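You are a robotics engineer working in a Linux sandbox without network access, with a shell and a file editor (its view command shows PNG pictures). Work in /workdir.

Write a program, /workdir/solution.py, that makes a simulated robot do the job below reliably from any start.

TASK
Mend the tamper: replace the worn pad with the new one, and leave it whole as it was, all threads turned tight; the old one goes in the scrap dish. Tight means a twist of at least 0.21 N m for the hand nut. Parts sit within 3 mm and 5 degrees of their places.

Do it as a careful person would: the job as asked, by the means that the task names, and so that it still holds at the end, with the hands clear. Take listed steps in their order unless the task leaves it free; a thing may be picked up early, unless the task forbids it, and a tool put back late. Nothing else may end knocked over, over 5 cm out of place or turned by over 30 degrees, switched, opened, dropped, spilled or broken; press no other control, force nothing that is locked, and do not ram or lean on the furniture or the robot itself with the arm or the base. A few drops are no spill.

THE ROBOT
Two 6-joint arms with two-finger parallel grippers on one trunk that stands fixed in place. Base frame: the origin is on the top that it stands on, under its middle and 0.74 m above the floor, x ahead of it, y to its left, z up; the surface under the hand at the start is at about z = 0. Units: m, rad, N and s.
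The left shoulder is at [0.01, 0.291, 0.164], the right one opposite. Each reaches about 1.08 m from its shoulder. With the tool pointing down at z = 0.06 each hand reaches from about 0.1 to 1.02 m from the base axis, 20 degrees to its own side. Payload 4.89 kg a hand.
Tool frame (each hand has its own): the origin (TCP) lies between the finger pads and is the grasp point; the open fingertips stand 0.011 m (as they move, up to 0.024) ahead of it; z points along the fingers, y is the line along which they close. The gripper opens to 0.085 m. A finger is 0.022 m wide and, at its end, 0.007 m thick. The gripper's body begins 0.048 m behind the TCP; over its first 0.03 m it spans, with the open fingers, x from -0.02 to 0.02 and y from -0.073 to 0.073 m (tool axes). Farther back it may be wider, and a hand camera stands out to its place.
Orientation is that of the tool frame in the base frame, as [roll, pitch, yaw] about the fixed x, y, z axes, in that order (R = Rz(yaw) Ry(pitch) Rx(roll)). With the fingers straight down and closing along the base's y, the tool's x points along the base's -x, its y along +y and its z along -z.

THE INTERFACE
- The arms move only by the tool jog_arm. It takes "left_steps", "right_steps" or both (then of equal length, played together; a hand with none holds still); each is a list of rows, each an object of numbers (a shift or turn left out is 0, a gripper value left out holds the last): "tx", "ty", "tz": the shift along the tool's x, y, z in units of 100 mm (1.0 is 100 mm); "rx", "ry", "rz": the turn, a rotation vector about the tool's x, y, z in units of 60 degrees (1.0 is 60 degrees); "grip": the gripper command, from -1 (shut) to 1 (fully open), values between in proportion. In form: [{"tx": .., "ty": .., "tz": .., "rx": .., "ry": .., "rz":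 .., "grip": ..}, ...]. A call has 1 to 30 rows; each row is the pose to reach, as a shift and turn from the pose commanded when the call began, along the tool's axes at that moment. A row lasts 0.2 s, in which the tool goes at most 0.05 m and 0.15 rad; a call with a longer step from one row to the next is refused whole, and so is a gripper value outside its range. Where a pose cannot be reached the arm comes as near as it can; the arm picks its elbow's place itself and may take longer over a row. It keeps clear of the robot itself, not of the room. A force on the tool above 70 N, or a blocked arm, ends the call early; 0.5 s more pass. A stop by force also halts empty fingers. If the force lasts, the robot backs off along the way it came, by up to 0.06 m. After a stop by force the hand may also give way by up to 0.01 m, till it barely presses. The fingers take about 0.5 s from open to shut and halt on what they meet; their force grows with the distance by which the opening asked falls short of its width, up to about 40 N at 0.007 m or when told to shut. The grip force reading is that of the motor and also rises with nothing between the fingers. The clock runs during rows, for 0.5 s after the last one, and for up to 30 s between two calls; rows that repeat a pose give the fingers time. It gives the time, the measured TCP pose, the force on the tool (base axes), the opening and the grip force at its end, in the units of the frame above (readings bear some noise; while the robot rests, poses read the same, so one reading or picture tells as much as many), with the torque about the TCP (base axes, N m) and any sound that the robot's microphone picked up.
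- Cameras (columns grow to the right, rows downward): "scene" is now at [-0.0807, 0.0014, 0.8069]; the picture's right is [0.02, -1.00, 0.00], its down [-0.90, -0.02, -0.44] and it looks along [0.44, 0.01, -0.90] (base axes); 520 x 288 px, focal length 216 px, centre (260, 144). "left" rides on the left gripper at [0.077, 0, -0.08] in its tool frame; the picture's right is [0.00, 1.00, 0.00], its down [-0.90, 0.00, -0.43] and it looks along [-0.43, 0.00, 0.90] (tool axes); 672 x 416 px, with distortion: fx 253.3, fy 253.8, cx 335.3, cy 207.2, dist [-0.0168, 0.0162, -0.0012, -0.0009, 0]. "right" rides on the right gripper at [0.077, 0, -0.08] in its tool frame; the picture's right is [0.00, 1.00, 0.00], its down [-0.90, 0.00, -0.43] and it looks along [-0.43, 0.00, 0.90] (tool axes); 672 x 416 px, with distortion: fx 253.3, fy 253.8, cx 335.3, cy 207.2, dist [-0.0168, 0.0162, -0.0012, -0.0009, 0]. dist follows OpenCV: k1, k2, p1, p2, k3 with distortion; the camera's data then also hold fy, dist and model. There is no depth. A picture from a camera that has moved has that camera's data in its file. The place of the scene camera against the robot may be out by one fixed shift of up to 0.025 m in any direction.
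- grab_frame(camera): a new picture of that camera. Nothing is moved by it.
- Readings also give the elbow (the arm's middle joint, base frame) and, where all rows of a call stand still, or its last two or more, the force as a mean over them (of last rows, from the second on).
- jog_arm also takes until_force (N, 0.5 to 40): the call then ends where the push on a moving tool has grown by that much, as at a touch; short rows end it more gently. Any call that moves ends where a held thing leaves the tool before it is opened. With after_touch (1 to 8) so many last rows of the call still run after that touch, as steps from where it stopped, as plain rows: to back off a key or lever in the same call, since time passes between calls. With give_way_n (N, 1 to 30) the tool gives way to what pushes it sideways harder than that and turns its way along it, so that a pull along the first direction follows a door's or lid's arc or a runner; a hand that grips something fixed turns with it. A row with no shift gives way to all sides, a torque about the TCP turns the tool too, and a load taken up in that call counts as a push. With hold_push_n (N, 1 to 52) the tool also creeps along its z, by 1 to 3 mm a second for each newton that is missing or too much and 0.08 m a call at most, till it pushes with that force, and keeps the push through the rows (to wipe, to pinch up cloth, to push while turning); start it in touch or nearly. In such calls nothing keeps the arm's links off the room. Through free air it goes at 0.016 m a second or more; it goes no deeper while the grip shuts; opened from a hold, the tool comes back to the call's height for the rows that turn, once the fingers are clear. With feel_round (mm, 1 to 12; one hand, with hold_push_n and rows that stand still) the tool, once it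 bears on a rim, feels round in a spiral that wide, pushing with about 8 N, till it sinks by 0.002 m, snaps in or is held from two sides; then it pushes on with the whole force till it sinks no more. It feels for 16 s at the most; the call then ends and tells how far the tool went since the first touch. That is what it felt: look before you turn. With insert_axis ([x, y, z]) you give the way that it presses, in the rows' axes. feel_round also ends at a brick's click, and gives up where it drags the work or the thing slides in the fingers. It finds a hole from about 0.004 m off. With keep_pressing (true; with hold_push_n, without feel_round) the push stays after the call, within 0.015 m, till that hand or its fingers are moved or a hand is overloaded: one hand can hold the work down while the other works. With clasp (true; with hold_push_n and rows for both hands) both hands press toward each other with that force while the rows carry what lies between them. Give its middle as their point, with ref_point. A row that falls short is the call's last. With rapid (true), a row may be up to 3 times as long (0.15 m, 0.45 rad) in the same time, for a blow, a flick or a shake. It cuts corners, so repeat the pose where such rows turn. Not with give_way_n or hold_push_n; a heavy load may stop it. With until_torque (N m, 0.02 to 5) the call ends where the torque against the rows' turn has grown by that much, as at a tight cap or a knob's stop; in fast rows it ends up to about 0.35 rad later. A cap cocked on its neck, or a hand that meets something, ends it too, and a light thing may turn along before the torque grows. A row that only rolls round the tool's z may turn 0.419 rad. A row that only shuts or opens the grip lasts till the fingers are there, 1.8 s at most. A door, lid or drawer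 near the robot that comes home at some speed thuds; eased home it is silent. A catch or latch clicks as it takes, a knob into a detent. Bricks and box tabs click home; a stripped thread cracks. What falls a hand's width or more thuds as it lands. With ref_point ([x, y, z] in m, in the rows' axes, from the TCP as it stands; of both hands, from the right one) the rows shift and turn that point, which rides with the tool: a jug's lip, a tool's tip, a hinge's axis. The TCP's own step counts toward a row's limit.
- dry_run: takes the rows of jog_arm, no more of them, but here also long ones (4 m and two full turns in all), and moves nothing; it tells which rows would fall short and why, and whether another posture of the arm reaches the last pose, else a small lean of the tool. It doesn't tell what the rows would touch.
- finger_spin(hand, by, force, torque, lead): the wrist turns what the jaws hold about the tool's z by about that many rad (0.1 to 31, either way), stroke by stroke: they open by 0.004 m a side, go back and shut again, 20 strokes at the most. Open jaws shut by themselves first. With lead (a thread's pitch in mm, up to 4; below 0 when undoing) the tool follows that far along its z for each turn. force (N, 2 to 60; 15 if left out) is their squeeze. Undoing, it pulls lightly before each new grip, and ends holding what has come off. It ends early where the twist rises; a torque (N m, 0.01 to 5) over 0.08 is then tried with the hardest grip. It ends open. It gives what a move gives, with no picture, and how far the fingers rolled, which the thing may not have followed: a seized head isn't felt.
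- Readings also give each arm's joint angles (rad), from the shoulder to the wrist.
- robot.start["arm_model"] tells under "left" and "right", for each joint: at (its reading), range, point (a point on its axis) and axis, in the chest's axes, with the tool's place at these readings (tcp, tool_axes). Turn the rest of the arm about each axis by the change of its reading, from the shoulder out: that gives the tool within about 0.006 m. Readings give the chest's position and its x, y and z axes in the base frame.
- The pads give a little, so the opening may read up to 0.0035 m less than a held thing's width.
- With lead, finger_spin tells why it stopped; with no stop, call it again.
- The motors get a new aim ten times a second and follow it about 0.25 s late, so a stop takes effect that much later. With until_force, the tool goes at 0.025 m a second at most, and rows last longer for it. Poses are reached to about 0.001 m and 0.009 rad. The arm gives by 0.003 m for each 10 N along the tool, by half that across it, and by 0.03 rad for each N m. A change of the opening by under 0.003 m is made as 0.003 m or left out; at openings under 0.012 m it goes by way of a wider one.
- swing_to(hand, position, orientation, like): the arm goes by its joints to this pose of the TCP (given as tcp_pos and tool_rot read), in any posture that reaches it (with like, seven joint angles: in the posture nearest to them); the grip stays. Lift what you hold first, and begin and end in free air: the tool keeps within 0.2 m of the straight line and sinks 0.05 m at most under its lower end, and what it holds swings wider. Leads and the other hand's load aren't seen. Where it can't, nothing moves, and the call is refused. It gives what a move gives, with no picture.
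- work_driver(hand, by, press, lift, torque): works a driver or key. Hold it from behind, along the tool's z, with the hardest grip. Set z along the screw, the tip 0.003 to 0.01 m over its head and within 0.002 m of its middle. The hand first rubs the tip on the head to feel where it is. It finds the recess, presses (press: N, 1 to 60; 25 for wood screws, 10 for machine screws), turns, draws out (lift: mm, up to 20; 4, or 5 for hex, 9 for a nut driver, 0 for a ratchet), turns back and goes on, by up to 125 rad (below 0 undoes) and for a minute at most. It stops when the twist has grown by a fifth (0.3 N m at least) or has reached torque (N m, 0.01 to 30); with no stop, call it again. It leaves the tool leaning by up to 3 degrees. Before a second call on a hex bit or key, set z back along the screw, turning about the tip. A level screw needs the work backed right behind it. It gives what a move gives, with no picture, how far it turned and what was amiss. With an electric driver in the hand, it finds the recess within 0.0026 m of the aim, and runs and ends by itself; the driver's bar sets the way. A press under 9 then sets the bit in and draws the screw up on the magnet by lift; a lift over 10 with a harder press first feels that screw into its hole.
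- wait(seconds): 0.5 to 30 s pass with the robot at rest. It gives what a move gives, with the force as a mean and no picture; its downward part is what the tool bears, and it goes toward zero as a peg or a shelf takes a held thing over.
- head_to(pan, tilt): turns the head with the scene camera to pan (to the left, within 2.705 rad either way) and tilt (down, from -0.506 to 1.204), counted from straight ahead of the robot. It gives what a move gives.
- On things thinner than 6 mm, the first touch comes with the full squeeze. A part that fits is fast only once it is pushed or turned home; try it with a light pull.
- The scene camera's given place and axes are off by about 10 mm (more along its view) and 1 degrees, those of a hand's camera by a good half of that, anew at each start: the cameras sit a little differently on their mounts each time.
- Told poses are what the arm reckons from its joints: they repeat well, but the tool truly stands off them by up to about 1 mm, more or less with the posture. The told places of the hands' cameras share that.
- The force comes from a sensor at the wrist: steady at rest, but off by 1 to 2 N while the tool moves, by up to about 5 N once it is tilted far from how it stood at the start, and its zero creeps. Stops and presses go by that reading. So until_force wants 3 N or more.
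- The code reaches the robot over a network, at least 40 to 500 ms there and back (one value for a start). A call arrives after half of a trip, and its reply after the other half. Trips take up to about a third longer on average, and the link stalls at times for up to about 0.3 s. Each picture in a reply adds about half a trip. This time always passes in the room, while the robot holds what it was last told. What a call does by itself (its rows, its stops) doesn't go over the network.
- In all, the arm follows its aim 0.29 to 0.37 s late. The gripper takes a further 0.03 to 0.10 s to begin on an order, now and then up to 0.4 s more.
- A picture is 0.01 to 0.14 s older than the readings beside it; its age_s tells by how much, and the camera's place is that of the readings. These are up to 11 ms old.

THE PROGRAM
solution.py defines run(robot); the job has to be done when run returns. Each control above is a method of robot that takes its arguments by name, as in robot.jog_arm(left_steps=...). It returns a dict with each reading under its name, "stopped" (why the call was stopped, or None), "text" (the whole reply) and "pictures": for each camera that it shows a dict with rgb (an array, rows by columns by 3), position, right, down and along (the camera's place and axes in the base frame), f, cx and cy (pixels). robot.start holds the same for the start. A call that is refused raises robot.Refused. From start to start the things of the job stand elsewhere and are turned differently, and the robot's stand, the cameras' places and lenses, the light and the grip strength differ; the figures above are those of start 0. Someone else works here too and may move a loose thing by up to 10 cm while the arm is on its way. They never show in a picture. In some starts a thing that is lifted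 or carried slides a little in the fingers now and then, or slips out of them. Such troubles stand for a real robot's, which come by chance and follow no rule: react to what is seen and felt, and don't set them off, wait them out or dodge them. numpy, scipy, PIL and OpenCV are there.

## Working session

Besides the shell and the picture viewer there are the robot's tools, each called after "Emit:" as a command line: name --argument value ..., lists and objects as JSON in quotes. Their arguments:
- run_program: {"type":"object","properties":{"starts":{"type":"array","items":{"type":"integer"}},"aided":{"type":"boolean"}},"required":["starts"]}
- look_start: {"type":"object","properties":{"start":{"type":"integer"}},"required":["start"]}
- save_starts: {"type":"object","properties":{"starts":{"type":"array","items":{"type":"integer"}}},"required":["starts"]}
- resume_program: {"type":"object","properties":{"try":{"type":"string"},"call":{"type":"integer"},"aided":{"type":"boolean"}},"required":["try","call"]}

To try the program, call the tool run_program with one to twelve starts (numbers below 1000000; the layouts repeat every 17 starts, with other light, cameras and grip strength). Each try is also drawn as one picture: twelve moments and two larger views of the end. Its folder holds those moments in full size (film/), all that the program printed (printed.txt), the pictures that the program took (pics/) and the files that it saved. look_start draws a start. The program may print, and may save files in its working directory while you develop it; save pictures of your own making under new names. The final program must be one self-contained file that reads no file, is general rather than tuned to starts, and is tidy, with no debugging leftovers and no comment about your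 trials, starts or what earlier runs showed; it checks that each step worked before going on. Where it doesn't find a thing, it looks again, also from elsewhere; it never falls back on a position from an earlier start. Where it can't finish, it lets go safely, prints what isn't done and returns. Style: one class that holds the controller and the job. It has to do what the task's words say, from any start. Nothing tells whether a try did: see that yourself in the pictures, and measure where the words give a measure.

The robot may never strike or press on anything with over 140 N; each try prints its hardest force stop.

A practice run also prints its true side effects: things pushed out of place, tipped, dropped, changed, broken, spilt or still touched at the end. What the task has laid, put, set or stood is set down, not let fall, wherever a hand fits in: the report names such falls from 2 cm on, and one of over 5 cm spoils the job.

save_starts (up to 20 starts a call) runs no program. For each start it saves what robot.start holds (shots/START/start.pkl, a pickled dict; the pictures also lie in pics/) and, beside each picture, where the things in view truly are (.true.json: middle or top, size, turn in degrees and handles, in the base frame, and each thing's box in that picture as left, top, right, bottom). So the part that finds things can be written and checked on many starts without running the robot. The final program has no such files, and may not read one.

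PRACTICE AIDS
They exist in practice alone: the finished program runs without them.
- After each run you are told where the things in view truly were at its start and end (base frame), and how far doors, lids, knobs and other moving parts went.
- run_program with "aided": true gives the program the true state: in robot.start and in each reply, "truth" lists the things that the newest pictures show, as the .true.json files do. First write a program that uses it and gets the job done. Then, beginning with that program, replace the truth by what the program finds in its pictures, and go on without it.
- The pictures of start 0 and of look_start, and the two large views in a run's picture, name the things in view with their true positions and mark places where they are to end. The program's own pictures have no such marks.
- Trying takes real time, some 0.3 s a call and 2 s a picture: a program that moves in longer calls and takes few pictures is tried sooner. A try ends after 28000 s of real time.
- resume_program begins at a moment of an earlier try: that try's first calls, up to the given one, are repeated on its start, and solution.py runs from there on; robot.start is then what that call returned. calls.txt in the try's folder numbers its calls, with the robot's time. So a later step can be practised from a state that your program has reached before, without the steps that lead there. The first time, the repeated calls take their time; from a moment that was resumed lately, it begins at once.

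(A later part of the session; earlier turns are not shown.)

```bash
cd /workdir; cat src/b_vision.py
```

```text
    # Seeing

    def look(self):
        """A view from the working hand's camera, with its colours set against those of the table."""
        picture = self.robot.grab_frame(camera=self.hand)['pictures'][self.hand]
        rgb = np.asarray(picture['rgb'], np.float32)
        if self.hand not in self.grey:
            level = rgb.mean(2)
            self.grey[self.hand] = np.median(rgb[(level > 40) & (level < 200) & (np.ptp(rgb, axis=2) < 0.3 * level)], 0)
        told = self.camera_pose(picture)
        self.view = Record(rgb=rgb / self.grey[self.hand], told=told, tool=told @ self.camera_to_tool[self.hand],
                           mount=self.mount[self.hand], calibrated=self.hand in self.calibrated,
                           gap=self.read('finger_gap'), focal=(picture['f'], picture.get('fy', picture['f'])),
                           centre=(picture['cx'], picture['cy']), dist=picture.get('dist', np.zeros(5)))
        if self.held:
            self.held.pose = self.view.tool @ self.grasp
        return self.view

    @staticmethod
    def camera_pose(picture):
        pose = frame(*picture['position'])
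        axes = np.array([picture['right'], picture['down'], picture['along']]).T
        pose[:3, :3] = Rotation.from_matrix(axes).as_matrix()
        return pose

    def in_sight(self, view, points):
        """Which of the points lie in the picture, hidden neither by the gripper nor by a known thing."""
        pixels = project(view, points)
        seen = ((pixels > 4) & (pixels < np.array(view.rgb.shape[1::-1]) - 5)).all(1)
        eye = camera_of(view)[:3, 3]
        rays = (points - eye) / norm(points - eye, axis=1, keepdims=True)
        balls = gripper_balls(view.gap)
        balls = balls[balls[:, 0] < 0.04]
        offsets = carry(view.tool, balls[:, :3]) - eye
        along = (rays @ offsets.T).clip(0, norm(points - eye, axis=1, keepdims=True))
        seen &= (norm(offsets - along[..., None] * rays[:, None], axis=2) > balls[:, 3] + 0.001).all(1)
        things = [Record(solids=item.solids, pose=view.tool @ inv(self.view.tool) @ item.pose)
                  if item is self.held else item for item in self.known()]
        return seen & ~hidden(points, eye, things)

    def trace(self, things, view, reach):
        """The things' outline points in sight: place, pixel and normal of the edge found within reach, direction."""
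        traced = [np.zeros((0, 10))]
        for item in things:
            for solid in item.solids:
                corners = carry(item.pose @ solid.pose, solid.corners)
                local = carry(inv(camera_of(view)), corners)
                if solid.colour is None or local[:, 2].min() < 0.01:
                    continue
                points, ahead = walk_round(corners, local[:, :2] / local[:, 2:], None)
                pixels = project(view, points)
                normals = outward(pixels, project(view, ahead))
                span = np.ceil(np.clip(reach * view.focal[0] / local[:, 2].mean(), 2, 30))
                offsets = find_edges(view, solid.colour, pixels, normals, span)
                directions = (ahead - points) / norm(ahead - points, axis=1, keepdims=True)
                traced.append(np.hstack([points, pixels + offsets[:, None] * normals, normals, directions]))
        traced = np.vstack(traced)
        return traced[self.in_sight(view, traced[:, :3])]

    def fit(self, things, views, slack, free, calibrate):
        """Move the things as one, in the ways that are free, till their outlines meet the views' edges.

        With calibrate, the camera's seat on the hand is fitted too. Gives the share of the outlines that was met.
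        """
        free = [*free, *range(6, 12)] if calibrate else free
        scale = np.array([1, 1, 1, 20, 20, 20, 1, 1, 1, 2, 2, 2])[free] * 0.01

        def changes(values):
            full = np.zeros(12)
            full[free] = values * scale
            return axes @ frame(*full[:6]) @ inv(axes), frame(*full[6:])

        def misses(values):
            move, remount = changes(values)
            return np.concatenate([((project(view, carry(move, t[:, :3]), remount) - t[:, 3:5]) * t[:, 5:7]).sum(1)
                                   for view, t in zip(views, traces)] + [values])

        for reach in slack * np.array([1, 0.6, 0.3, 0.1, 0]):
            axes = frame(*(things[0].pose @ things[0].solids[0].pose)[:3, 3], yaw=heading_of(things[0].pose))
            traces = [t[np.isfinite(t[:, 3])] for t in (self.trace(things, view, reach) for view in views)]
            solution = least_squares(misses, np.zeros(len(free)), loss='cauchy', f_scale=0.5 + 150 * reach, max_nfev=12)
            move, remount = changes(solution.x)
            self.put(things[0], move @ things[0].pose)
            views[0].mount[:] = views[0].mount @ remount
        return self.agreement(things, views)

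    def agreement(self, things, views, unseen=0.0):
        """The share of the things' outlines in sight that lies on edges, in the direction where that is least.

        Where next to nothing is in sight, it comes to the value unseen.
        """
        in_sight, met = 2 * np.eye(2), 2 * np.eye(2) * unseen
        for view in views:
            t = self.trace(things, view, 0)
            on_edge = norm(project(view, t[:, :3]) - t[:, 3:5], axis=1) < 1.1
            in_sight += t[:, 7:9].T @ t[:, 7:9]
            met += t[on_edge, 7:9].T @ t[on_edge, 7:9]
        return eigvalsh(met, in_sight)[0]

    def with_nuts(self, item):
        return [item] + [nut for nut in self.nuts if item is self.tamper and nut.on_tamper is not None]

    def refine(self, item, views, slack=0.006, calibrate=False, perched=False):
        """Fit a thing; it keeps its pose unless the views bear out the new one. If perched, its height is open."""
        before = item.pose
        free = [X, Y, Z] if perched else [X, Y]
        if not on_end(item):
            free += [PITCH, YAW] if perched else [YAW]
        quality = self.fit(self.with_nuts(item), views, slack, free, calibrate)
        if quality < item.good_fit and not calibrate:
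            self.put(item, before)
        return quality

    def guesses(self, item, views, heights, others):
        """Put a thing, by turns, in the poses at these heights that the views make likely and the others leave open."""
        middle = -PI / 2 if item.pose is None else heading_of(item.pose)
        for height, tilt, view in product(heights, item.tilts, views):
            rest = resting(item, tilt, height)
            self.put(item, rest)
            turns = [0.0] if on_end(item) else TURNS if item.round else middle + np.arange(-30, 30) * PI / 60
            poses = [place @ rest for place in likely_poses(self.with_nuts(item), view, turns)]
            for pose in islice((pose for pose in poses if plausible(item, pose, others)), 15 if item.round else 5):
                self.put(item, pose)
                yield height

    def recognise(self, item, views):
        """Search views for a thing: on the table, then (a part, in two views) on other things. Tells if it is there."""
        last, mount = item.pose, views[0].mount.copy()
        others = [other for other in self.known() if other is not item and (item.width or other.on_tamper is None)]
        for heights in ([0.0], PERCHES if item.width and len(views) > 1 else []):
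            best, found = item.good_fit + 0.25, None
            for height in self.guesses(item, views, heights, others):
                quality = self.refine(item, views, 0.012, not views[0].calibrated, height > 0) + 0.1 * upright(item)
                views[0].mount[:] = mount
                if quality > best and plausible(item, item.pose, others):
                    best, found = quality, item.pose
            self.put(item, last if found is None else found)
            if found is not None:
                return True
        return False

    def look_from(self, poses):
        """The view from the handiest of these tool poses, each with its cost; none if the arms get to none."""
        options = [(cost, hand, pose) for cost, pose in poses for hand in self.hands()]
        if self.approach((hand, [pose]) for hand, pose in self.ranked(options, self.read('finger_gap'))):
            yield self.look()

    def lookouts(self, item):
        """Go to either side of where a thing was last, and give the view from each."""
        for x, y, _ in [] if item.pose is None else carry(item.pose, np.array([[0, 0.08, 0], [0, -0.08, 0]])):
            yield from self.look_from((lean, tool_pose(x, y, 0.26, turn, lean)) for turn in TURNS for lean in (0, 0.45))

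    def overviews(self, item):
        """Go from one high station to the next, the nearest to the thing first, and give the view from each."""
        near = STATIONS[0] if item.pose is None else item.pose[:2, 3]
        for x, y in sorted(STATIONS, key=lambda station: norm(np.subtract(station, near))):
            yield from self.look_from([(0, tool_pose(x, y, 0.38, PI, 0.45))])

    def find(self, item, views=()):
        """Find a thing anew: in one of the views at hand, else in fresh ones from near by and from high up.

        A part that is nowhere else may have dropped into its place on the tamper; the fingers will tell.
        """
        fresh = pairwise(chain(self.lookouts(item), self.overviews(item)))
        if any(self.recognise(item, group) for group in chain(zip(views), fresh)):
            return
        if item.home is None:
            raise RuntimeError(f'the {item.name} is nowhere to be seen')
        self.seat(item, self.dropped_in(item))

    def map_table(self, views):
        """Mark the cells where some view shows the bare table."""
        bare = np.zeros(PLAN.shape[:2], np.uint8)
        for view in views:
            plan = cv2.blur(np.nan_to_num(from_above(view, 0)), (2, 2))
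            level = plan.mean(2)
            bare |= (level > 0.45) & (level < 1.8) & (np.ptp(plan, axis=2) < 0.13 * level)
        self.bare = cv2.erode(cv2.medianBlur(bare, 5), np.ones((7, 7))).astype(bool)
```

```bash
cd /workdir; cat src/c_plan.py src/d_move.py
```

```text
    # Planning

    def arm(self, hand, poses):
        """For each tool pose: balls round the arm's links, the wrist's roll, and whether the arm can take it."""
        side, shoulder = SIDE[hand], self.shoulder[hand]
        axis = poses[:, :3, 2]
        wrist = poses[:, :3, 3] - 0.242 * axis
        x, y, _ = (wrist - shoulder).T
        radius = np.hypot(x, y).clip(0.134)
        azimuth = np.arctan2(y, x) + side * np.arcsin(0.1333 / radius)
        ahead = np.stack([np.cos(azimuth), np.sin(azimuth), 0 * azimuth], 1)
        inward = side * np.cross(ahead, UP)
        link = side * np.cross(inward, axis)
        link /= norm(link, axis=1, keepdims=True)
        forearm_end = wrist - 0.1 * link - 0.127 * inward
        reach, rise = ((forearm_end - shoulder) * ahead).sum(1), forearm_end[:, 2] - shoulder[2]
        span = np.hypot(reach, rise)
        slope = np.arctan2(rise, reach) + np.arccos(((0.425 ** 2 + span ** 2 - 0.392 ** 2) / (0.85 * span)).clip(-1, 1))
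        elbow = shoulder + 0.425 * (np.cos(slope)[:, None] * ahead + np.sin(slope)[:, None] * UP)
        centres = ([shoulder + out * inward for out in (0.07, 0.11, 0.15)]
                   + [shoulder + 0.138 * inward + share * (elbow - shoulder) for share in (0.2, 0.4, 0.6, 0.8, 1)]
                   + [elbow + share * (forearm_end - elbow) for share in (0.25, 0.5, 0.75, 1)]
                   + [wrist - 0.1 * link, wrist])
        roll = np.arctan2((poses[:, :3, 1] * link).sum(1), -(poses[:, :3, 0] * link).sum(1))
        able = (radius > 0.228) & (span < 0.805) & (np.abs(roll) < ROLL_LIMIT) & (axis[:, 2] < -0.3)
        return Record(centres=np.stack(centres, 1), radii=np.array([0.08] * 3 + [0.06] * 11), roll=roll, able=able)

    def clearance(self, hand, poses, gap, skip=None, laden=False):
        """For each tool pose, the room left round the arm, the gripper and, if laden, the held part."""
        poses = np.asarray(poses)
        things = [item for item in self.known() if item is not skip and item is not self.held]
        arm = self.arm(hand, poses)
        other = next(name for name in SIDE if name != hand)
        parked = self.arm(other, self.parking[other][None])
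        balls = gripper_balls(gap)
        if laden and self.held:
            load = load_balls(self.held)
            balls = np.vstack([balls, np.hstack([carry(self.grasp, load[:, :3]), load[:, 3:]])])
        centres, radii = carry(poses, balls[:, :3]), balls[:, 3]
        links = np.hstack([arm.centres[:, :7], parked.centres.repeat(len(poses), 0)])
        apart = norm(centres[:, :, None] - links[:, None], axis=3) - np.append(arm.radii[:7], parked.radii)
        over_table = np.where(radii > 0.01, centres[..., 2], np.inf)
        room = (np.minimum.reduce([distance(centres, things), apart.min(2), over_table]) - radii).min(1)
        things = [item for item in things if item is not self.body]
        arm_room = (np.minimum(distance(arm.centres, things), arm.centres[..., 2]) - arm.radii).min(1)
        return np.where(arm.able, np.minimum(room, arm_room), -1)

    def line(self, hand, start, end, step=0.04):
        """Tool poses, a row apart, straight from start to end; the wrist rolls the way round that is open to it."""
        normal = np.cross(start[:3, 2], end[:3, 2])
        swing = normal * np.arctan2(norm(normal), start[:3, 2] @ end[:3, 2]) / max(norm(normal), 1e-9)
        twist = heading_of((Rotation.from_rotvec(swing).as_matrix() @ start[:3, :3]).T @ end[:3, :3])
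        shift = end[:3, 3] - start[:3, 3]
        for turn in (twist, twist - np.copysign(2 * PI, twist)):
            count = int(np.ceil(max(norm(shift) / step, np.hypot(norm(swing), turn) / 0.125, 1)))
            share = np.arange(1, count + 1)[:, None] / count
            poses = np.tile(np.eye(4), (count, 1, 1))
            poses[:, :3, :3] = (Rotation.from_rotvec(share * swing).as_matrix() @ start[:3, :3]
                                @ Rotation.from_rotvec(share * turn * UP).as_matrix())
            poses[:, :3, 3] = start[:3, 3] + share * shift
            if np.abs(np.diff(self.arm(hand, np.array([start, *poses])).roll)).max() < PI:
                break
        return list(poses)

    def route(self, hand, start, end):
        """Tool poses from start to end that keep clear of everything, or None."""
        gap = self.read('finger_gap', hand)
        at_start, at_end = self.clearance(hand, [start, end], gap, laden=True)
        if at_end < 0:
            return None
        ways = [[]]
        for height in (0.19, 0.28, 0.42):
            first, last = raised(start, to=height), raised(end, to=height)
            ways.append([first, last])
            for pose in (first, last):
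                ways.append([first, frame(*(0.34, 0.05 * SIDE[hand]) - pose[:2, 3]) @ pose, last])
        best, most = None, 0.004
        for way in ways:
            stops = [start, *way, end]
            poses = [pose for a, b in zip(stops, stops[1:]) if not np.allclose(a, b) for pose in self.line(hand, a, b)]
            poses = poses or [end]
            room = self.clearance(hand, poses, gap, laden=True).min()
            if room > min(0.012, at_start, at_end) - 0.002:
                return poses
            if room > most:
                best, most = poses, room
        return best

    def ranked(self, options, gap, skip=None):
        """Those options (cost, hand, tool pose) that are clear, as (hand, tool pose), the handiest first.

        When a step keeps failing, chance gets a say in the order, so that other ways are tried.
        """
        scored, whim = [], 0.7 * np.clip(self.failures - 1, 0, 2)
        for hand in SIDE:
            own = [(cost, pose) for cost, name, pose in options if name == hand]
            if not own:
                continue
            costs, poses = map(np.array, zip(*own))
            room = self.clearance(hand, poses, gap, skip)
            rolls = self.arm(hand, np.array([self.tool(hand), *poses])).roll
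            far = norm(poses[:, :3, 3] - self.shoulder[hand], axis=1)
            costs = (costs + 60 * (0.015 - room).clip(0) + 0.08 * np.abs(rolls[1:] - rolls[0]) + 0.04 * np.abs(rolls[1:])
                     + 6 * (far - 0.68).clip(0) + 6 * (0.28 - far).clip(0) + 0.5 * (hand != self.hand))
            costs += whim * (self.chance.random() + self.chance.random(len(costs)))
            scored += [(cost, hand, pose) for cost, pose, free in zip(costs, poses, room) if free > 0.001]
        return [(hand, pose) for _, hand, pose in sorted(scored, key=lambda entry: entry[0])]

    def grips(self, part):
        """Tool poses that grip a part with the fingers closing level, each with its cost."""
        if on_end(part):
            headings = heading_of(self.tamper.pose) + TURNS
        else:
            headings = heading_of(part.pose) + np.array([0, PI])
        x, y, z = carry(part.pose, part.pinch * UP[None])[0]
        for heading, lean, higher in product(headings, LEANS, (0, 0.004) if askew(part) else (0,)):
            least = 0.0025 + 0.01 * np.cos(lean) + 0.011 * abs(np.sin(lean))
            yield (2.5 * abs(lean) + 200 * higher,
                   tool_pose(x, y, max(z, least) + higher, heading, lean) @ frame(z=-PINCH))

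    def spots(self, part, near):
        """Upright poses for a part on the bare table, well clear of all else, each with its cost; best first."""
        turns = [0.0] if part.round else TURNS
        cells = PLAN[::6, ::6].reshape(-1, 2)
        cells = cells[(cells[:, 0] > 0.1) & (cells[:, 0] < 0.62) & (np.abs(cells[:, 1]) < 0.45)]
        poses = np.repeat([frame(yaw=heading_of(part.pose) + turn) for turn in turns], len(cells), 0)
        poses[:, :2, 3] = np.tile(cells, (len(turns), 1))
        balls = load_balls(part)[::2]
        points = carry(poses, balls[:, :3])
        others = [item for item in self.known() if item is not part]
        others += [ghost for name, ghost in self.reserved.items() if name != part.name]
        room = (distance(points, others) - balls[:, 3]).min(1)
        index = np.rint((points[..., :2] - PLAN[0, 0]) / CELL).astype(int).clip(0, np.array(PLAN.shape[:2]) - 1)
        usable = (room > 0.018) & self.bare[index[..., 0], index[..., 1]].all(1)
        cramped = (0.3 - cdist(poses[:, :2, 3], [shoulder[:2] for shoulder in self.shoulder.values()])).clip(0).sum(1)
        cramped += (0.18 - norm(poses[:, :2, 3], axis=1)).clip(0)
        costs = (3 * norm(poses[:, :2, 3] - near[:2, 3], axis=1) + 15 * (0.055 - room).clip(0) + 15 * cramped
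                 + 0.15 * np.abs(np.repeat(turns, len(cells))))
        return [(costs[i], poses[i]) for i in costs.argsort() if usable[i]]

    def places(self, part, target):
        """Poses in which a part may end on the tamper, in the dish or (with no target) on the table, with costs.

        A part that is upside down gets on its side first.
        """
        if target is self.tamper:
            places = [(0, target.pose @ part.home)]
        elif target is self.dish:
            places = [(40 * abs(x), target.pose @ frame(x, 0, DISH_FLOOR)) for x in (0, 0.025, -0.025)]
        else:
            places = self.spots(part, part.pose if part.home is None else self.tamper.pose @ part.home)
            places = places[:12] + places[12:400:12]
        rest = resting(part, PI / 2 if part.pose[2, 2] < -0.7 else 0)
        return [(cost, pose @ frame(yaw=turn) @ rest) for cost, pose in places for turn in (TURNS if part.round else [0])]

    def stroke(self, hand, pose, sense):
        """How far the wrist can roll round the nut at this tool pose, clockwise or (sense -1) the other way."""
        nut = min(self.nuts, key=lambda nut: norm(nut.pose[:3, 3] - pose[:3, 3]))
        poses = [raised(pose, 0.003) @ frame(yaw=sense * 0.19 * step) for step in range(31)]
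        clear = self.clearance(hand, poses, nut.width + PLAY, nut) > 0.002
        return 0.19 * max(np.append(clear, False).argmin() - 1, 5)

    def for_turning(self, options, sense):
        """Those options that are plumb and leave room to turn a nut; the shorter the stroke, the higher the cost."""
        options = [(self.stroke(hand, pose, sense), hand, pose) for _, hand, pose in options if pose[2, 2] < -0.999]
        return [(-0.8 * stroke, hand, pose) for stroke, hand, pose in options if stroke > 1.8]

    # Moving

    def jog(self, rows, **guard):
        """Play rows on the working hand. Tells whether the guard (until_force or the like) stopped them."""
        rows = [{key: float(value) for key, value in row.items()} for row in rows]
        self.reading = self.robot.jog_arm(**{f'{self.hand}_steps': rows}, **guard)
        if self.held:
            self.held.pose = self.tool() @ self.grasp
            if abs(self.read('finger_gap') - self.held.width) > 0.004:
                raise self.lose()
        stopped = self.reading['stopped']
        if stopped and not guard:
            raise RuntimeError(stopped)
        return bool(stopped)

    @staticmethod
    def aimed(pose):
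        """A pose's orientation in whole steps of the arm's aim, which goes by half degrees."""
        angles = Rotation.from_matrix(pose[:3, :3]).as_euler('xyz', degrees=True)
        return Rotation.from_euler('xyz', np.round(2 * angles) / 2, degrees=True)

    def rows_to(self, poses):
        """Rows for tool poses, in whole steps of the arm's aim; a long turn goes on past half a circle."""
        back = self.aimed(self.tool()).inv()
        rows, turn = [], np.zeros(3)
        for pose in poses:
            shift = back.apply(np.round(pose[:3, 3] - self.read('tcp_pos'), 3))
            short = (back * self.aimed(pose)).as_rotvec()
            long = short * (1 - 2 * PI / max(norm(short), 1e-9))
            turn = long if norm(long - turn) < norm(short - turn) else short
            rows.append(dict(zip(('tx', 'ty', 'tz', 'rx', 'ry', 'rz'), map(float, (*shift * 10, *turn * 3 / PI)))))
        return rows

    def follow(self, poses, **guard):
        """Go through tool poses and come to rest at the last. Tells whether the guard stopped the move."""
        poses = [*poses, poses[-1]]
        for first in range(0, len(poses), 23):
            if self.jog(self.rows_to(poses[first:first + 23]), **guard):
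                return True
        if not guard and norm(self.tool()[:3, 3] - poses[-1][:3, 3]) > 0.008:
            raise RuntimeError('the arm fell short of its aim')
        return False

    def move(self, pose, step=0.04, **guard):
        return self.follow(self.line(self.hand, self.tool(), pose, step), **guard)

    def settle(self, pose):
        """Go to a pose in free air, as exactly as the arm's steps allow."""
        self.move(pose)
        for _ in range(2):
            if max(abs(value) for value in self.rows_to([pose])[0].values()) > 1e-4:
                self.follow([pose])

    def rise(self, by, step=0.04, **guard):
        """Go straight up or down from the pose last asked for, keeping any strain to the side as it is."""
        count = int(abs(by) / step) + 1
        shift = self.aimed(self.tool()).inv().apply(UP * round(by, 3) * 10)
        rows = [dict(zip(('tx', 'ty', 'tz'), shift * i / count)) for i in range(1, count + 1)]
        return self.jog(rows + rows[-1:], **guard)

    def roll(self, angle, ahead, step=0.41, **guard):
        """Roll the wrist clockwise by angle while going ahead along the fingers."""
        count = int(abs(angle) / step) + 1
        rows = [dict(rz=share * angle * 3 / PI, tz=share * ahead * 10) for share in np.arange(1, count + 1) / count]
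        if count > 29:
            return self.roll(angle / 2, ahead / 2, step, **guard) or self.roll(angle / 2, ahead / 2, step, **guard)
        return self.jog(rows + rows[-1:], **guard)

    def set_gap(self, gap):
        self.jog([dict(grip=min(gap / 0.0425 - 1, 1))])

    def height(self):
        return self.read('tcp_pos')[2]

    def park(self):
        here, there = self.tool(), self.parking[self.hand]
        if not np.allclose(here, there, atol=0.02):
            self.follow(self.route(self.hand, here, there) or self.line(self.hand, here, there))

    def switch_to(self, hand):
        if hand != self.hand:
            self.park()
            self.hand = hand

    def in_reach(self, poses):
        """Whether the robot itself finds these tool poses, one after the other, in reach."""
        stride = len(poses) // 28 + 1
        try:
            reply = self.robot.dry_run(**{f'{self.hand}_steps': self.rows_to(poses[::-1][::stride][::-1])})
        except self.robot.Refused:
            return False
        return 'fall short' not in reply['text']

    def approach(self, plans):
        """Take the first plan (hand, tool poses) that can be carried out, go to its first pose and give its poses."""
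        for hand, poses in islice(plans, 24):
            way = self.route(hand, self.tool(hand), poses[0])
            if way is not None:
                self.switch_to(hand)
                if self.in_reach(way + poses[1:]):
                    self.follow(way)
                    return poses
        return None
```

```bash
cd /workdir; cat src/e_job.py
```

```text
    # Handling parts

    @staticmethod
    def lifted(part, pose):
        """The tool pose that holds a part clear above where it is gripped or set down with this pose."""
        if (pose @ frame(z=PINCH))[2, 3] < part.pinch + 0.01:
            return raised(pose, 0.06)
        return raised(pose, to=STUD_TOP + 0.018 + part.pinch + PINCH)

    def close_in(self, base, hover):
        """Measure a thing from here and again from the tool pose hover, which goes with the thing.

        Gives how far the thing is from where it was thought to be; or None, if it had to be found anew.
        """
        before = base.pose
        views = [self.look()]
        if self.refine(base, views) >= base.good_fit:
            self.move(base.pose @ inv(before) @ hover)
            views.append(self.look())
            self.refine(base, views, 0.002)
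            if self.agreement(self.with_nuts(base), views[1:], unseen=1) >= base.good_fit:
                return base.pose @ inv(before)
        self.failures += 1
        self.find(base, [] if base.width else views[-1:])
        return None

    def grip_options(self, part, target):
        """Grips (hand, tool pose) that let a part be put on the target; after those, any that let it be laid down."""
        gap = part.width + PLAY
        options = [(cost, hand, pose) for cost, pose in self.grips(part) for hand in SIDE]
        if self.threaded(part):
            yield from self.ranked(self.for_turning(options, -1), gap, part)
            return
        grips = self.ranked(options, gap, part)
        for aim in [None] if target is None or askew(part) else [target, None]:
            places = np.array([pose for _, pose in self.places(part, aim)]).reshape(-1, 4, 4)
            for hand, pose in grips:
                if len(places) and self.clearance(hand, places @ inv(part.pose) @ pose, gap, part).max() > 0.001:
                    yield hand, pose

    def reach_for(self, part, target):
        """Go above a part, measure where it is, and lower the open fingers round it."""
        for _ in range(3):
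            base = part if part.on_tamper is None else self.tamper
            plan = self.approach((hand, [raised(pose, to=LOOK_HEIGHT), pose])
                                 for hand, pose in self.grip_options(part, target))
            if plan is None:
                self.find(base)
                continue
            grip = inv(part.pose) @ plan[1]
            self.set_gap(part.width + PLAY)
            if self.close_in(base, self.lifted(part, plan[1])) is not None:
                break
        else:
            part.on_tamper = None
            raise RuntimeError(f'no way to grip the {part.name}')
        pose = part.pose @ grip
        self.settle(self.lifted(part, pose))
        if self.rise(pose[2, 3] - self.height(), 0.01, until_force=8):
            part.on_tamper = None
            raise RuntimeError(f'the fingers met something on their way to the {part.name}')
        self.grasp = inv(grip)
        self.grasp[[X, Z], 3] += (inv(self.tool()) @ pose)[[X, Z], 3]

    def clasp(self, part):
        self.set_gap(0)
        if abs(self.read('finger_gap') - part.width) > 0.003:
            part.on_tamper = None
            raise RuntimeError(f'the fingers did not close on the {part.name}')

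    def lift(self, part):
        """Take the gripped part straight up and off whatever it is on. One that sticks is left on the tamper."""
        self.held, part.on_tamper = part, None
        if self.rise(self.lifted(part, self.tool())[2, 3] - self.height(), 0.01, until_force=15):
            self.lose()
            raise RuntimeError(f'the {part.name} sticks')

    def let_go(self, part):
        """Open the fingers and draw them up, clear of the part."""
        self.held = None
        self.set_gap(part.width + PLAY)
        self.rise(self.lifted(part, self.tool())[2, 3] - self.height())

    def lower(self, height):
        """Go straight down, gently, till the held part touches. Tells whether it did so above this tool height."""
        while self.height() > height + 0.002:
            way = max(height - self.height(), -0.055)
            if self.rise(way, 0.002, until_force=5):
                return True
            if way > -0.055:
                break
        return False

    def outlooks(self, part, pose, target):
        """Ways in from above to a tool pose that sets the part down, such that the camera sees the target."""
        high, near = raised(pose, to=LOOK_HEIGHT), self.lifted(part, pose)
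        if target is None:
            return [[near, pose]]
        if part.round:
            return [[high, near, pose]]
        return [[high @ frame(0.03, aside), raised(near, 0.03) @ frame(0.0, aside), near, pose]
                for aside in np.roll((0.1, -0.1), self.failures)]

    def carry_to(self, target):
        """Carry the held part to its place on the target, if any. Gives the tool poses above that place and in it."""
        part = self.held
        for _ in range(3):
            options = [(cost, self.hand, pose @ inv(self.grasp)) for cost, pose in self.places(part, target)]
            if target is self.tamper and part.name == 'hand nut':
                options = self.for_turning(options, 1)
            plan = self.approach((hand, way) for hand, pose in self.ranked(options, part.width + PLAY)
                                 for way in self.outlooks(part, pose, target))
            if plan is None:
                break
            change = np.eye(4) if target is None else self.close_in(target, plan[1])
            if change is not None:
                return change @ plan[-2:]
        raise RuntimeError(f'no way to set the {part.name} down')

    def lay_down(self, target=None):
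        """Set the held part down in the dish or on the table.

        One that touches far too early has met something or has slid in the fingers; another place will tell which.
        """
        part = self.held
        _, pose = self.carry_to(target)
        self.lower(pose[2, 3] - 0.04)
        part.pose = pose @ self.grasp
        if self.height() > pose[2, 3] + SLIDE:
            self.grasp = inv(self.tool()) @ part.pose
            self.bare[norm(PLAN - part.pose[:2, 3], axis=2) < 0.03] = False
            raise RuntimeError(f'the {part.name} touched too early on its way down')
        self.let_go(part)

    def press_home(self, height):
        """Lower the held part till it bears with the tool at this height, feeling for the way where it catches.

        A part that bears a little early and has no way further down has slid in the fingers.
        """
        for _ in range(5):
            if not self.lower(height - 0.007):
                break
            caught = self.height()
            if caught < height + 0.0025:
                return
            self.jog([{}] * 3, hold_push_n=10, feel_round=4, insert_axis=list(map(float, -self.tool()[2, :3])))
            if self.height() > caught - 0.0015:
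                if caught < height + SLIDE:
                    return
                break
        raise RuntimeError(f'the {self.held.name} does not go home')

    def put_on(self):
        """Put the held part in its place on the tamper; a nut is screwed on and tightened."""
        part = self.held
        above, pose = self.carry_to(self.tamper)
        self.settle(above)
        if part.name == 'hand nut':
            self.screw_on(part, pose)
        else:
            self.press_home(pose[2, 3])
        self.seat(part, part.home)
        self.let_go(part)

    # Threads

    @staticmethod
    def threaded(part):
        return part.name == 'hand nut' and part.on_tamper is not None

    def wrist(self):
        return self.arm(self.hand, self.tool()[None]).roll[0]

    def holds_fast(self):
        """Whether the gripped nut stays down under a light pull."""
        before = self.height()
        self.rise(0.003)
        return self.height() < before + 0.001

    def regrip(self, nut, wrist):
        """Open the fingers, bring the wrist back to this roll and the tool to the nut's height, and grip again."""
        self.held = None
        self.set_gap(nut.width + 0.01)
        self.roll(wrist - self.wrist(), round(self.height() - nut.pose[2, 3] - nut.pinch - PINCH, 3))
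        self.clasp(nut)

    def turn(self, angle, step=0.41, **guard):
        """Turn the gripped nut clockwise, following its thread. Tells whether the guard stopped it."""
        return self.roll(angle, angle * LEAD, step, **guard)

    def unscrew(self, nut):
        """Undo the gripped nut, stroke by stroke, till it is off its thread."""
        first, stroke = self.wrist(), self.stroke(self.hand, self.tool(), -1)
        for _ in range(int(2 * THREAD_LENGTH / LEAD / stroke)):
            self.turn(-stroke)
            if not self.holds_fast():
                return
            self.seat(nut, raised(nut.home, min((nut.on_tamper - nut.home)[2, 3] + stroke * LEAD, THREAD_LENGTH)))
            self.regrip(nut, first)
        raise RuntimeError('the hand nut does not come off')

    def screw_on(self, nut, pose):
        """Start the held nut on its thread, run it down to where the tool has this pose, and tighten it."""
        first, stroke = self.wrist(), self.stroke(self.hand, pose, 1)
        for _ in range(3):
            self.press_home(pose[2, 3] + THREAD_LENGTH - 0.0007)
            self.turn(stroke)
            if self.holds_fast():
                break
            self.roll(-stroke, 0)
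        else:
            raise RuntimeError('the hand nut does not catch its thread')
        left, snug = THREAD_LENGTH, False
        for _ in range(int(1.6 * THREAD_LENGTH / LEAD / stroke) + 3):
            left -= (self.wrist() - first) * LEAD
            self.seat(nut, raised(nut.home, max(left, 0.0005)))
            self.regrip(nut, first)
            if snug and left < 0.002:
                return self.tighten(nut, first)
            snug = self.turn(stroke, 0.41 if left > (stroke + PI) * LEAD else 0.15, until_torque=SNUG)
        raise RuntimeError('the hand nut does not run down its thread')

    def tighten(self, nut, first):
        """Turn the snug nut slowly, stroke by stroke, till it has twice been measured to bear a firm twist."""
        firm = 0
        for _ in range(12):
            self.turn(1.1, 0.04, until_torque=TIGHT)
            firm += abs(self.read('ft_torque')[2]) > FIRM
            if firm == 2:
                return
            self.regrip(nut, first)
        raise RuntimeError('the hand nut does not get tight')

    # The job

    def calibrate(self, overview):
        """Find how the working hand's camera really sits, from views of the tamper from all sides.

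        The camera's error turns with the hand, so the tamper is amid the places where it seems to be.
        """
        views = [overview]
        for along, height in ((0.0, 0.3), (0.06, 0.19), (-0.06, 0.19)):
            x, y, _ = carry(self.tamper.pose, np.array([[along, 0, 0]]))[0]
            poses = [tool_pose(x, y, height, heading_of(self.tamper.pose) + turn) for turn in TURNS[::3]]
            while poses:
                pose = poses.pop(np.abs(self.arm(self.hand, np.array(poses)).roll - self.wrist()).argmin())
                if self.approach([(self.hand, [pose])]):
                    views.append(self.look())
        places = [self.tamper.pose[:2, 3] for view in views[1:5] if self.recognise(self.tamper, [view])]
        if len(views) < 6 or not places:
            raise RuntimeError(f'the {self.hand} camera does not get enough views of the tamper')
        self.put(self.tamper, frame(*np.median(places, 0), yaw=heading_of(self.tamper.pose)))
        for slack in (0.025, 0.012, 0.006):
            quality = self.refine(self.tamper, views, slack, calibrate=True)
        if quality < 0.55:
            raise RuntimeError(f'the {self.hand} camera could not be calibrated')
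        self.calibrated.add(self.hand)
        for view in views:
            view.calibrated = True
        return views

    def survey(self):
        """Park the arms, calibrate both cameras and find the things of the job."""
        self.calibrated.clear()
        overviews, views = [], []
        self.switch_to('right')
        self.switch_to('left')
        for hand, station in zip(SIDE, STATIONS):
            self.mount[hand] = np.eye(4)
            if not self.approach([(hand, [tool_pose(*station, 0.38, PI, 0.45)])]):
                raise RuntimeError(f'the {hand} hand cannot get over the table')
            overviews.append(self.look())
            if not self.calibrated:
                self.find(self.tamper, overviews)
                self.switch_to(hand)
            views += self.calibrate(overviews[-1])
            if self.leaflet.pose is None:
                self.find(self.leaflet, views)
        self.refine(self.leaflet, views, 0.01)
        for item in (self.dish, self.new_pad):
            self.find(item, overviews)
        self.map_table(overviews)
        for bar in (self.top_bar, self.guide_bar):
            for _, pose in self.spots(bar, bar.pose)[:1]:
                self.reserved[bar.name] = Record(solids=bar.solids, pose=pose)

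    def worn_pad(self):
        """Tell the worn pad, which is brown, from the others."""
        for view in chain(self.lookouts(self.tamper), self.overviews(self.tamper)):
            browns = []
            for pad in self.pads:
                points = carry(pad.pose, drum(0.03, 0, 0).corners + 0.0187 * UP)
                colours = colours_at(view, project(view, points)[None])[0][self.in_sight(view, points)]
                browns.append(np.median(colours @ (1, 0, -1) / colours.sum(1)) if len(colours) > 20 else 0)
            if sum(brown > 0.2 for brown in browns) == 1:
                worn = self.pads[np.argmax(browns)]
                worn.name, worn.solids[0].colour, worn.solids[1].colour = 'worn pad', None, BROWN
                return worn
        raise RuntimeError('the worn pad cannot be told from the others')

    def check_dish(self, pad):
        """Make sure that the dish is still round the pad that was just set down."""
        view = self.look()
        if self.refine(self.dish, [view]) < self.dish.good_fit:
            self.find(self.dish, [view])
        if (np.abs(inv(self.dish.pose) @ pad.pose)[:2, 3] > self.dish.solids[0].half[:2] - 0.02).any():
            raise RuntimeError('the worn pad is not in the dish')

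    def bring(self, part, target):
        """Bring a part onto the tamper, into the dish or (with no target) onto the table."""
        self.reach_for(part, target)
        crooked = askew(part)
        self.clasp(part)
        if self.threaded(part):
            self.unscrew(part)
        self.lift(part)
        if target is not self.tamper:
            self.lay_down(target)
        elif crooked:
            raise RuntimeError(f'the {part.name} has to be stood on the table first')
        else:
            self.put_on()
        if target is self.dish:
            self.check_dish(part)

    def recover(self):
        """Get clear of the work, and lay down what the hand still holds."""
        if self.held:
            self.lift(self.held)
            self.lay_down()
        else:
            self.set_gap(max(self.read('finger_gap'), 0.04))
            self.rise(max(0.17 - self.height(), 0), 0.01, until_force=30)

    def persist(self, step, *arguments):
        """Carry a step out, through any setbacks."""
        self.failures = 0
        for _ in range(TRIES):
            try:
                if self.setback:
                    self.recover()
                self.setback = None
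                return step(*arguments)
            except (RuntimeError, self.robot.Refused) as setback:
                self.setback = setback
                self.failures += 1
        raise RuntimeError(self.setback)

    def withdraw(self):
        """Set down what is still held, right where it is if need be, and take the hand out of the way."""
        try:
            self.persist(self.park)
        except RuntimeError:
            if self.held:
                self.lower(0.02)
                self.let_go(self.held)
                self.park()

    def mend(self):
        stack = [*self.nuts, self.top_bar, *self.spacers, self.guide_bar]
        todo = ['take the tamper apart', 'put the worn pad in the scrap dish', 'fit the new pad', 'build the tamper up']
        try:
            self.persist(self.survey)
            for part in stack:
                self.persist(self.bring, part, None)
            todo.pop(0)
            worn = self.persist(self.worn_pad)
            self.persist(self.bring, worn, self.dish)
            todo.pop(0)
            self.new_pad.home = worn.home
            self.persist(self.bring, self.new_pad, self.tamper)
            todo.pop(0)
            for part in reversed(stack):
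                self.persist(self.bring, part, self.tamper)
            print('The tamper is mended.')
        except RuntimeError as reason:
            print(f'Stopped: {reason}. Not done: {", ".join(todo)}.')
        try:
            self.withdraw()
        except (RuntimeError, self.robot.Refused) as reason:
            print(f'The hand could not be drawn back: {reason}.')


def run(robot):
    Mender(robot).mend()
```

```bash
cd /workdir; cat dev/build.py dev/ed.py dev/trace.py dev/tail.py dev/butter.py dev/drops.py dev/rv.py dev/crop.py dev/vt.py
```

```text
import sys
parts=['a_head','b0_init','b_vision','c_plan','d_move','e_job']
def source(): return ''.join(open(f'/workdir/src/{p}.py').read() for p in parts)
if __name__=='__main__':
    s=source()
    for extra in sys.argv[1:]: s+='\n\n'+open(f'/workdir/dev/{extra}.py').read()
    compile(s,'solution.py','exec'); open('/workdir/solution.py','w').write(s); print(len(source().split('\n')),'lines')
def edit(path, pairs):
    s=open(path).read()
    for a,b in pairs:
        assert s.count(a)==1,(path,s.count(a),a)
        s=s.replace(a,b)
    open(path,'w').write(s)
def traced(robot, log):
    """A Mender that writes its steps to a log."""
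    def short(a):
        if isinstance(a, Record): return getattr(a, 'name', 'view')
        if isinstance(a, np.ndarray) and a.shape == (4, 4):
            return '<%.4f %.4f %.4f h%.1f t%.1f>' % (*a[:3, 3], np.degrees(heading_of(a)), np.degrees(np.arccos(min(abs(a[2, 2]), 1))))
        if isinstance(a, (float, np.floating)): return '%.4g' % a
        if isinstance(a, (list, tuple)): return '[%d]' % len(a) if len(a) > 2 else '[%s]' % ' '.join(map(short, a))
        return str(a)[:24]
    class Traced(Mender):
        depth = 0
        setbacks = []
        def say(self, *a): print('%6.1f' % self.reading['time_s'], ' ' * self.depth + ' '.join(map(str, a)), file=log, flush=True)
    def wrap(name):
        inner = getattr(Mender, name)
        brief = name in ('refine', 'recognise', 'in_reach', 'holds_fast', 'roll', 'rise', 'set_gap', 'settle', 'move', 'agreement')
        def method(self, *a, **kw):
            head = '%s(%s)' % (name, ', '.join([*map(short, a), *('%s=%s' % (k, short(v)) for k, v in kw.items())]))
            quiet = getattr(self, 'quiet', False)
            if not brief and not quiet: self.say(head)
            self.depth += 1; self.quiet = quiet or brief
            try:
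                out = inner(self, *a, **kw)
            except Exception as e:
                if not hasattr(e, 'seen'):
                    e.seen = True; self.say('!!', head, repr(e)); self.setbacks.append('%.0f %s' % (self.reading['time_s'], str(e)[:70]))
                raise
            finally:
                self.depth -= 1; self.quiet = quiet
            if quiet: return out
            if name in ('refine', 'recognise', 'find'): self.say(head, '->', short(out), short(a[0].pose))
            elif name in ('roll', 'rise', 'set_gap', 'settle', 'move', 'approach', 'holds_fast'):
                self.say(head if brief else '..', '->', short(out), self.hand, short(self.tool()) if self.hand else '', *(('F', self.read('wrist_force'), 'T', self.read('ft_torque')[2], 'g', self.read('finger_gap')) if self.hand else ()))
            elif brief: self.say(head, '->', short(out))
            return out
        setattr(Traced, name, method)
    for name in ('survey calibrate find refine recognise approach in_reach park bring pick reach_for lift carry_to lay_down put_on press_home unscrew screw_on '
                 'holds_fast roll rise set_gap settle move recover withdraw worn_pad check_dish tighten').split():
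        if hasattr(Mender, name): wrap(name)
    Traced.setbacks = []
    return Traced(robot)
import pickle, traceback


class Tap:
    """Practice only: passes calls on to the robot and keeps a record."""
    def __init__(self, robot):
        self.robot, self.start, self.Refused = robot, robot.start, robot.Refused
        self.n = 0; self.raw = open('raw.txt', 'w'); self.truth = None; self.picture = None
    def __getattr__(self, name):
        def call(**kw):
            self.n += 1
            try:
                r = getattr(self.robot, name)(**kw)
            except self.Refused as e:
                print(self.n, name, 'REFUSED', e, file=self.raw, flush=True); raise
            h = 'left' if 'left_steps' in kw or kw.get('camera') == 'left' else 'right'
            rows = kw.get(h + '_steps', [{}])
            opts = {k: v for k, v in kw.items() if 'steps' not in k}
            text = r.get('text', '')
            extra = text[:400] if 'fall short' in text or 'feel_round' in kw or any(w in text for w in ('thud', 'crack', 'click', 'ound')) else ''
            print(self.n, r.get('time_s'), name, h, len(rows), {k: round(v, 3) for k, v in rows[-1].items() if abs(v) > 5e-4}, opts or '',
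                  *[r.get(f'{h}_{k}', '') for k in ('tcp_pos', 'tool_rot', 'wrist_force', 'ft_torque', 'finger_gap', 'finger_force')],
                  r.get('stopped') or '', extra.replace('\n', ' | '), file=self.raw, flush=True)
            if name == 'grab_frame': self.truth, self.picture = r.get('truth'), r['pictures'][kw['camera']]
            return r
        return call


def run(robot):
    tap = Tap(robot); log = open('log.txt', 'w'); store = open('views.pkl', 'wb')
    m = traced(tap, log); look, bring = m.look, m.bring; count = [0]
    def state(): return {k: v for k, v in vars(m).items() if k not in ('robot', 'look', 'bring', 'jog', 'persist', 'view', 'bare', 'reading')}
    def look_():
        v = look()
        pickle.dump(dict(n=tap.n, picture=tap.picture, truth=tap.truth, state=state(), reading={k: x for k, x in m.reading.items() if k != 'pictures'}), store); store.flush()
        off = []
        for t in tap.truth or []:
            own = [p for p in m.known() if p.name.split()[-1] == t['name'].split()[-1].replace('plate', 'tamper') and 'centre' in t]
            if not own: continue
            def mid(p):
                c = np.vstack([carry(s.pose, s.corners) for s in p.solids]); return carry(p.pose, (c.min(0) + c.max(0))[None] / 2)[0]
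            p = min(own, key=lambda p: norm(mid(p) - t['centre'])); d = (np.array(t['centre']) - mid(p)) * 1000
            if p is m.held or norm(d) > 3 or t['tilt'] > 1:
                off.append('%s%s d(%.1f %.1f %.1f) y%.1f t%s' % ('*' * (p is m.held), p.name, *d, 0 if p.round else (t['yaw'] - np.degrees(heading_of(p.pose)) + 90) % 180 - 90, t['tilt']))
        m.say('LOOK', count[0], 'call', tap.n, '; '.join(off)); count[0] += 1
        return v
    def bring_(*a):
        m.say('CALL', tap.n)
        pickle.dump(dict(state(), bare=m.bare), open('state_%d.pkl' % tap.n, 'wb'))
        return bring(*a)
    m.look, m.bring = look_, bring_
    if 'butter' in globals(): butter(m)
    try:
        m.mend()
    except Exception:
        traceback.print_exc(file=log); log.flush(); print('CRASH', traceback.format_exc()[-200:])
    print('t=%.0f' % m.reading['time_s'], len(m.setbacks), 'setbacks')
def butter(m):
    """Practice only: lets carried parts fall now and then, to try the recovery."""
    rng = np.random.default_rng(int(abs(np.asarray(m.robot.start['pictures']['scene']['rgb'], int).sum())) % 100003)
    jog, persist = m.jog, m.persist
    due = [False]
    def persist_(step, *a):
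        due[0] = bool(a) and rng.random() < (0.9 if 'pad' in a[0].name else 0.3)
        return persist(step, *a)
    def jog_(rows, **guard):
        last = rows[-1]
        if due[0] and m.held and not guard and len(rows) > 3 and np.hypot(last.get('tx', 0), last.get('ty', 0)) > 0.6 and not m.threaded(m.held) and len(rows) < 27:
            due[0] = False
            k = int(rng.integers(0, len(rows) - 1))
            rows = [dict(r) for r in rows] + [dict(last)] * 2
            rows[k] = dict(rows[k], grip=(m.held.width + 0.008) / 0.0425 - 1); rows[k + 3] = dict(rows[k + 3], grip=-1)
            m.say('DROP', m.held.name, 'row', k, 'of', len(rows) - 2)
        return jog(rows, **guard)
    m.jog, m.persist = jog_, persist_
import sys,glob,re
for f in sorted(glob.glob('/workdir/runs/%s_start*/log.txt'%sys.argv[1])):
    L=open(f).read().split('\n'); print('==',f.split('/')[-2])
    for i,l in enumerate(L):
        if 'slipped out' in l:
            name=re.search(r"the (.*) slipped",l)[1]; drop=[x for x in L[i-3:i] if 'DROP' in x]
            j=next((k for k in range(i,len(L)) if ' bring(' in L[k] and name not in L[k]),len(L))
            look=[re.search(name+r' d[^;]*',x) for x in L[i:j] if 'LOOK' in x]; look=[m[0] for m in look if m]
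            errs=[re.search(r"Error\('(.*)'\)",x)[1].replace('the ','').replace(name,'P') for x in L[i+1:j] if '!!' in x and 'Error' in x]
            print(l.split()[0],drop[0].split('DROP')[1] if drop else 'REAL '+name,'|',look[:1],'| %.0f s'%(float((L[j] if j<len(L) else L[-2]).split()[0])-float(l.split()[0])),'|',[e[:22] for e in errs[:3]],len(errs))
"""replay of recorded views: rv.load('011_start17') -> list of (record, Mender with the state then, view)"""
import sys,os
os.environ['OMP_NUM_THREADS']='1'; os.environ['OPENBLAS_NUM_THREADS']='1'
exec(open('/workdir/dev/vt.py').read())
def records(run):
    f=open('/workdir/runs/%s/views.pkl'%run,'rb')
    while True:
        try: yield pickle.load(f)
        except EOFError: return
def restore(r,k):
    m=V(k); fresh=dict(vars(m)); st=r['state']
    for key in('mount','grey','calibrated','camera_to_tool','hand','grasp'): setattr(m,key,st[key])
    old=[st['tamper'],st['dish'],st['leaflet'],*st['parts']]
    for a,b in zip([m.tamper,m.dish,m.leaflet,*m.parts],old):
        a.pose,a.home,a.on_tamper=b.pose,b.home,b.on_tamper
        if b is st['held']: m.held=a
        if b.name=='worn pad': a.name=b.name; a.solids[0].colour,a.solids[1].colour=None,BROWN
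    m.reading=r['reading']; m.robot.s=r['picture']
    return m,m.look()
"""crop.py RUN_START:LOOK:name ... -> sheet of crops round the askew thing of that name"""
exec(open('/workdir/dev/rv.py').read())
ims=[]; cache_={}
for a in sys.argv[1:]:
    run,i,name=a.split(':'); k=int(run.split('start')[1])
    if run not in cache_: cache_[run]=list(records(run))
    r=cache_[run][int(i)]; m,v=restore(r,k)
    T=[t for t in r['truth'] or [] if name in t['name'] and 'centre' in t]
    if not T: print(a,'not in view'); continue
    t=max(T,key=lambda t:t['tilt']); c=project(v,np.array([t['centre']]))[0]; d=norm(camera_of(v)[:3,3]-t['centre']); h=int(.075*253/d)
    im=cv2.getRectSubPix(np.asarray(r['picture']['rgb']),(2*h,2*h),tuple(map(float,c))); im=cv2.resize(im,(300,300),interpolation=cv2.INTER_CUBIC)[::-1,::-1].copy()
    cv2.putText(im,a[4:],(3,14),0,.45,(255,255,0)); ims.append(im); print(a,t['name'],t['centre'],t['yaw'],t['tilt'])
sheet(ims,4)
"""offline vision test bench on real pictures, with the full source"""
import sys,pickle,time,numpy as np,cv2
sys.path.insert(0,'/workdir/dev')
from PIL import Image
import build
exec(compile(build.source(),'solution.py','exec'))
class Stub:
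    class Refused(Exception): pass
    def __init__(self,k): self.start=pickle.load(open('/workdir/shots/%d/start.pkl'%(k%17),'rb'))
    def grab_frame(self,camera): return dict(pictures={camera:self.s})
class V(Mender):
    def __init__(self,k=0): super().__init__(Stub(k))
    def view(self,s):
        self.robot.s=s; self.hand=s['cam']; self.reading=s['read']
        return self.look()
def truthpose(t,z=None): return frame(t['centre'][0],t['centre'][1],t['foot_top_z'][0] if z is None else z,yaw=np.radians(t['yaw']))
def draw(v,V_,things,balls=False,k=2):
    im=np.ascontiguousarray(cv2.resize((v.rgb*115).clip(0,255).astype(np.uint8),None,fx=k,fy=k,interpolation=cv2.INTER_CUBIC))
    t=V_.trace([x for x in things if x.pose is not None],v,0); p=project(v,t[:,:3]); ok=norm(p-t[:,3:5],axis=1)<1.1
    for q,o in zip(p,ok): cv2.circle(im,tuple(np.rint(((q+.5)*k-.5)*16).astype(int)),12,(0,255,0) if o else (255,0,255),-1,cv2.LINE_AA,4)
    if balls:
        B=gripper_balls(v.gap)
        for b in B[B[:,0]<.04]:
            c=carry(v.tool,b[None,:3])[0]; d=c-camera_of(v)[:3,3]; e1=np.cross(d,[.3,.5,.8]); e1/=norm(e1); e2=np.cross(d,e1); e2/=norm(e2)
            r=b[3]/np.sqrt(max(1-(b[3]/norm(d))**2,.05)); a=np.linspace(0,2*PI,40)[:,None]
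            q=project(v,c+r*(np.cos(a)*e1+np.sin(a)*e2)); q=q[np.isfinite(q).all(1)].clip(-3000,3000)
            if len(q): cv2.polylines(im,[np.rint(q*k).astype(np.int32)],False,(0,255,255),1)
    return im[::-1,::-1]
def sheet(ims,cols,out='/workdir/v/m.png',scale=1):
    h,w=max(i.shape[0] for i in ims),max(i.shape[1] for i in ims); W=np.zeros((h*((len(ims)+cols-1)//cols),w*cols,3),np.uint8)
    for n,i in enumerate(ims): W[n//cols*h:n//cols*h+i.shape[0],n%cols*w:n%cols*w+i.shape[1]]=i
    if scale!=1: W=cv2.resize(W,None,fx=scale,fy=scale,interpolation=cv2.INTER_AREA)
    Image.fromarray(W).save(out)
```

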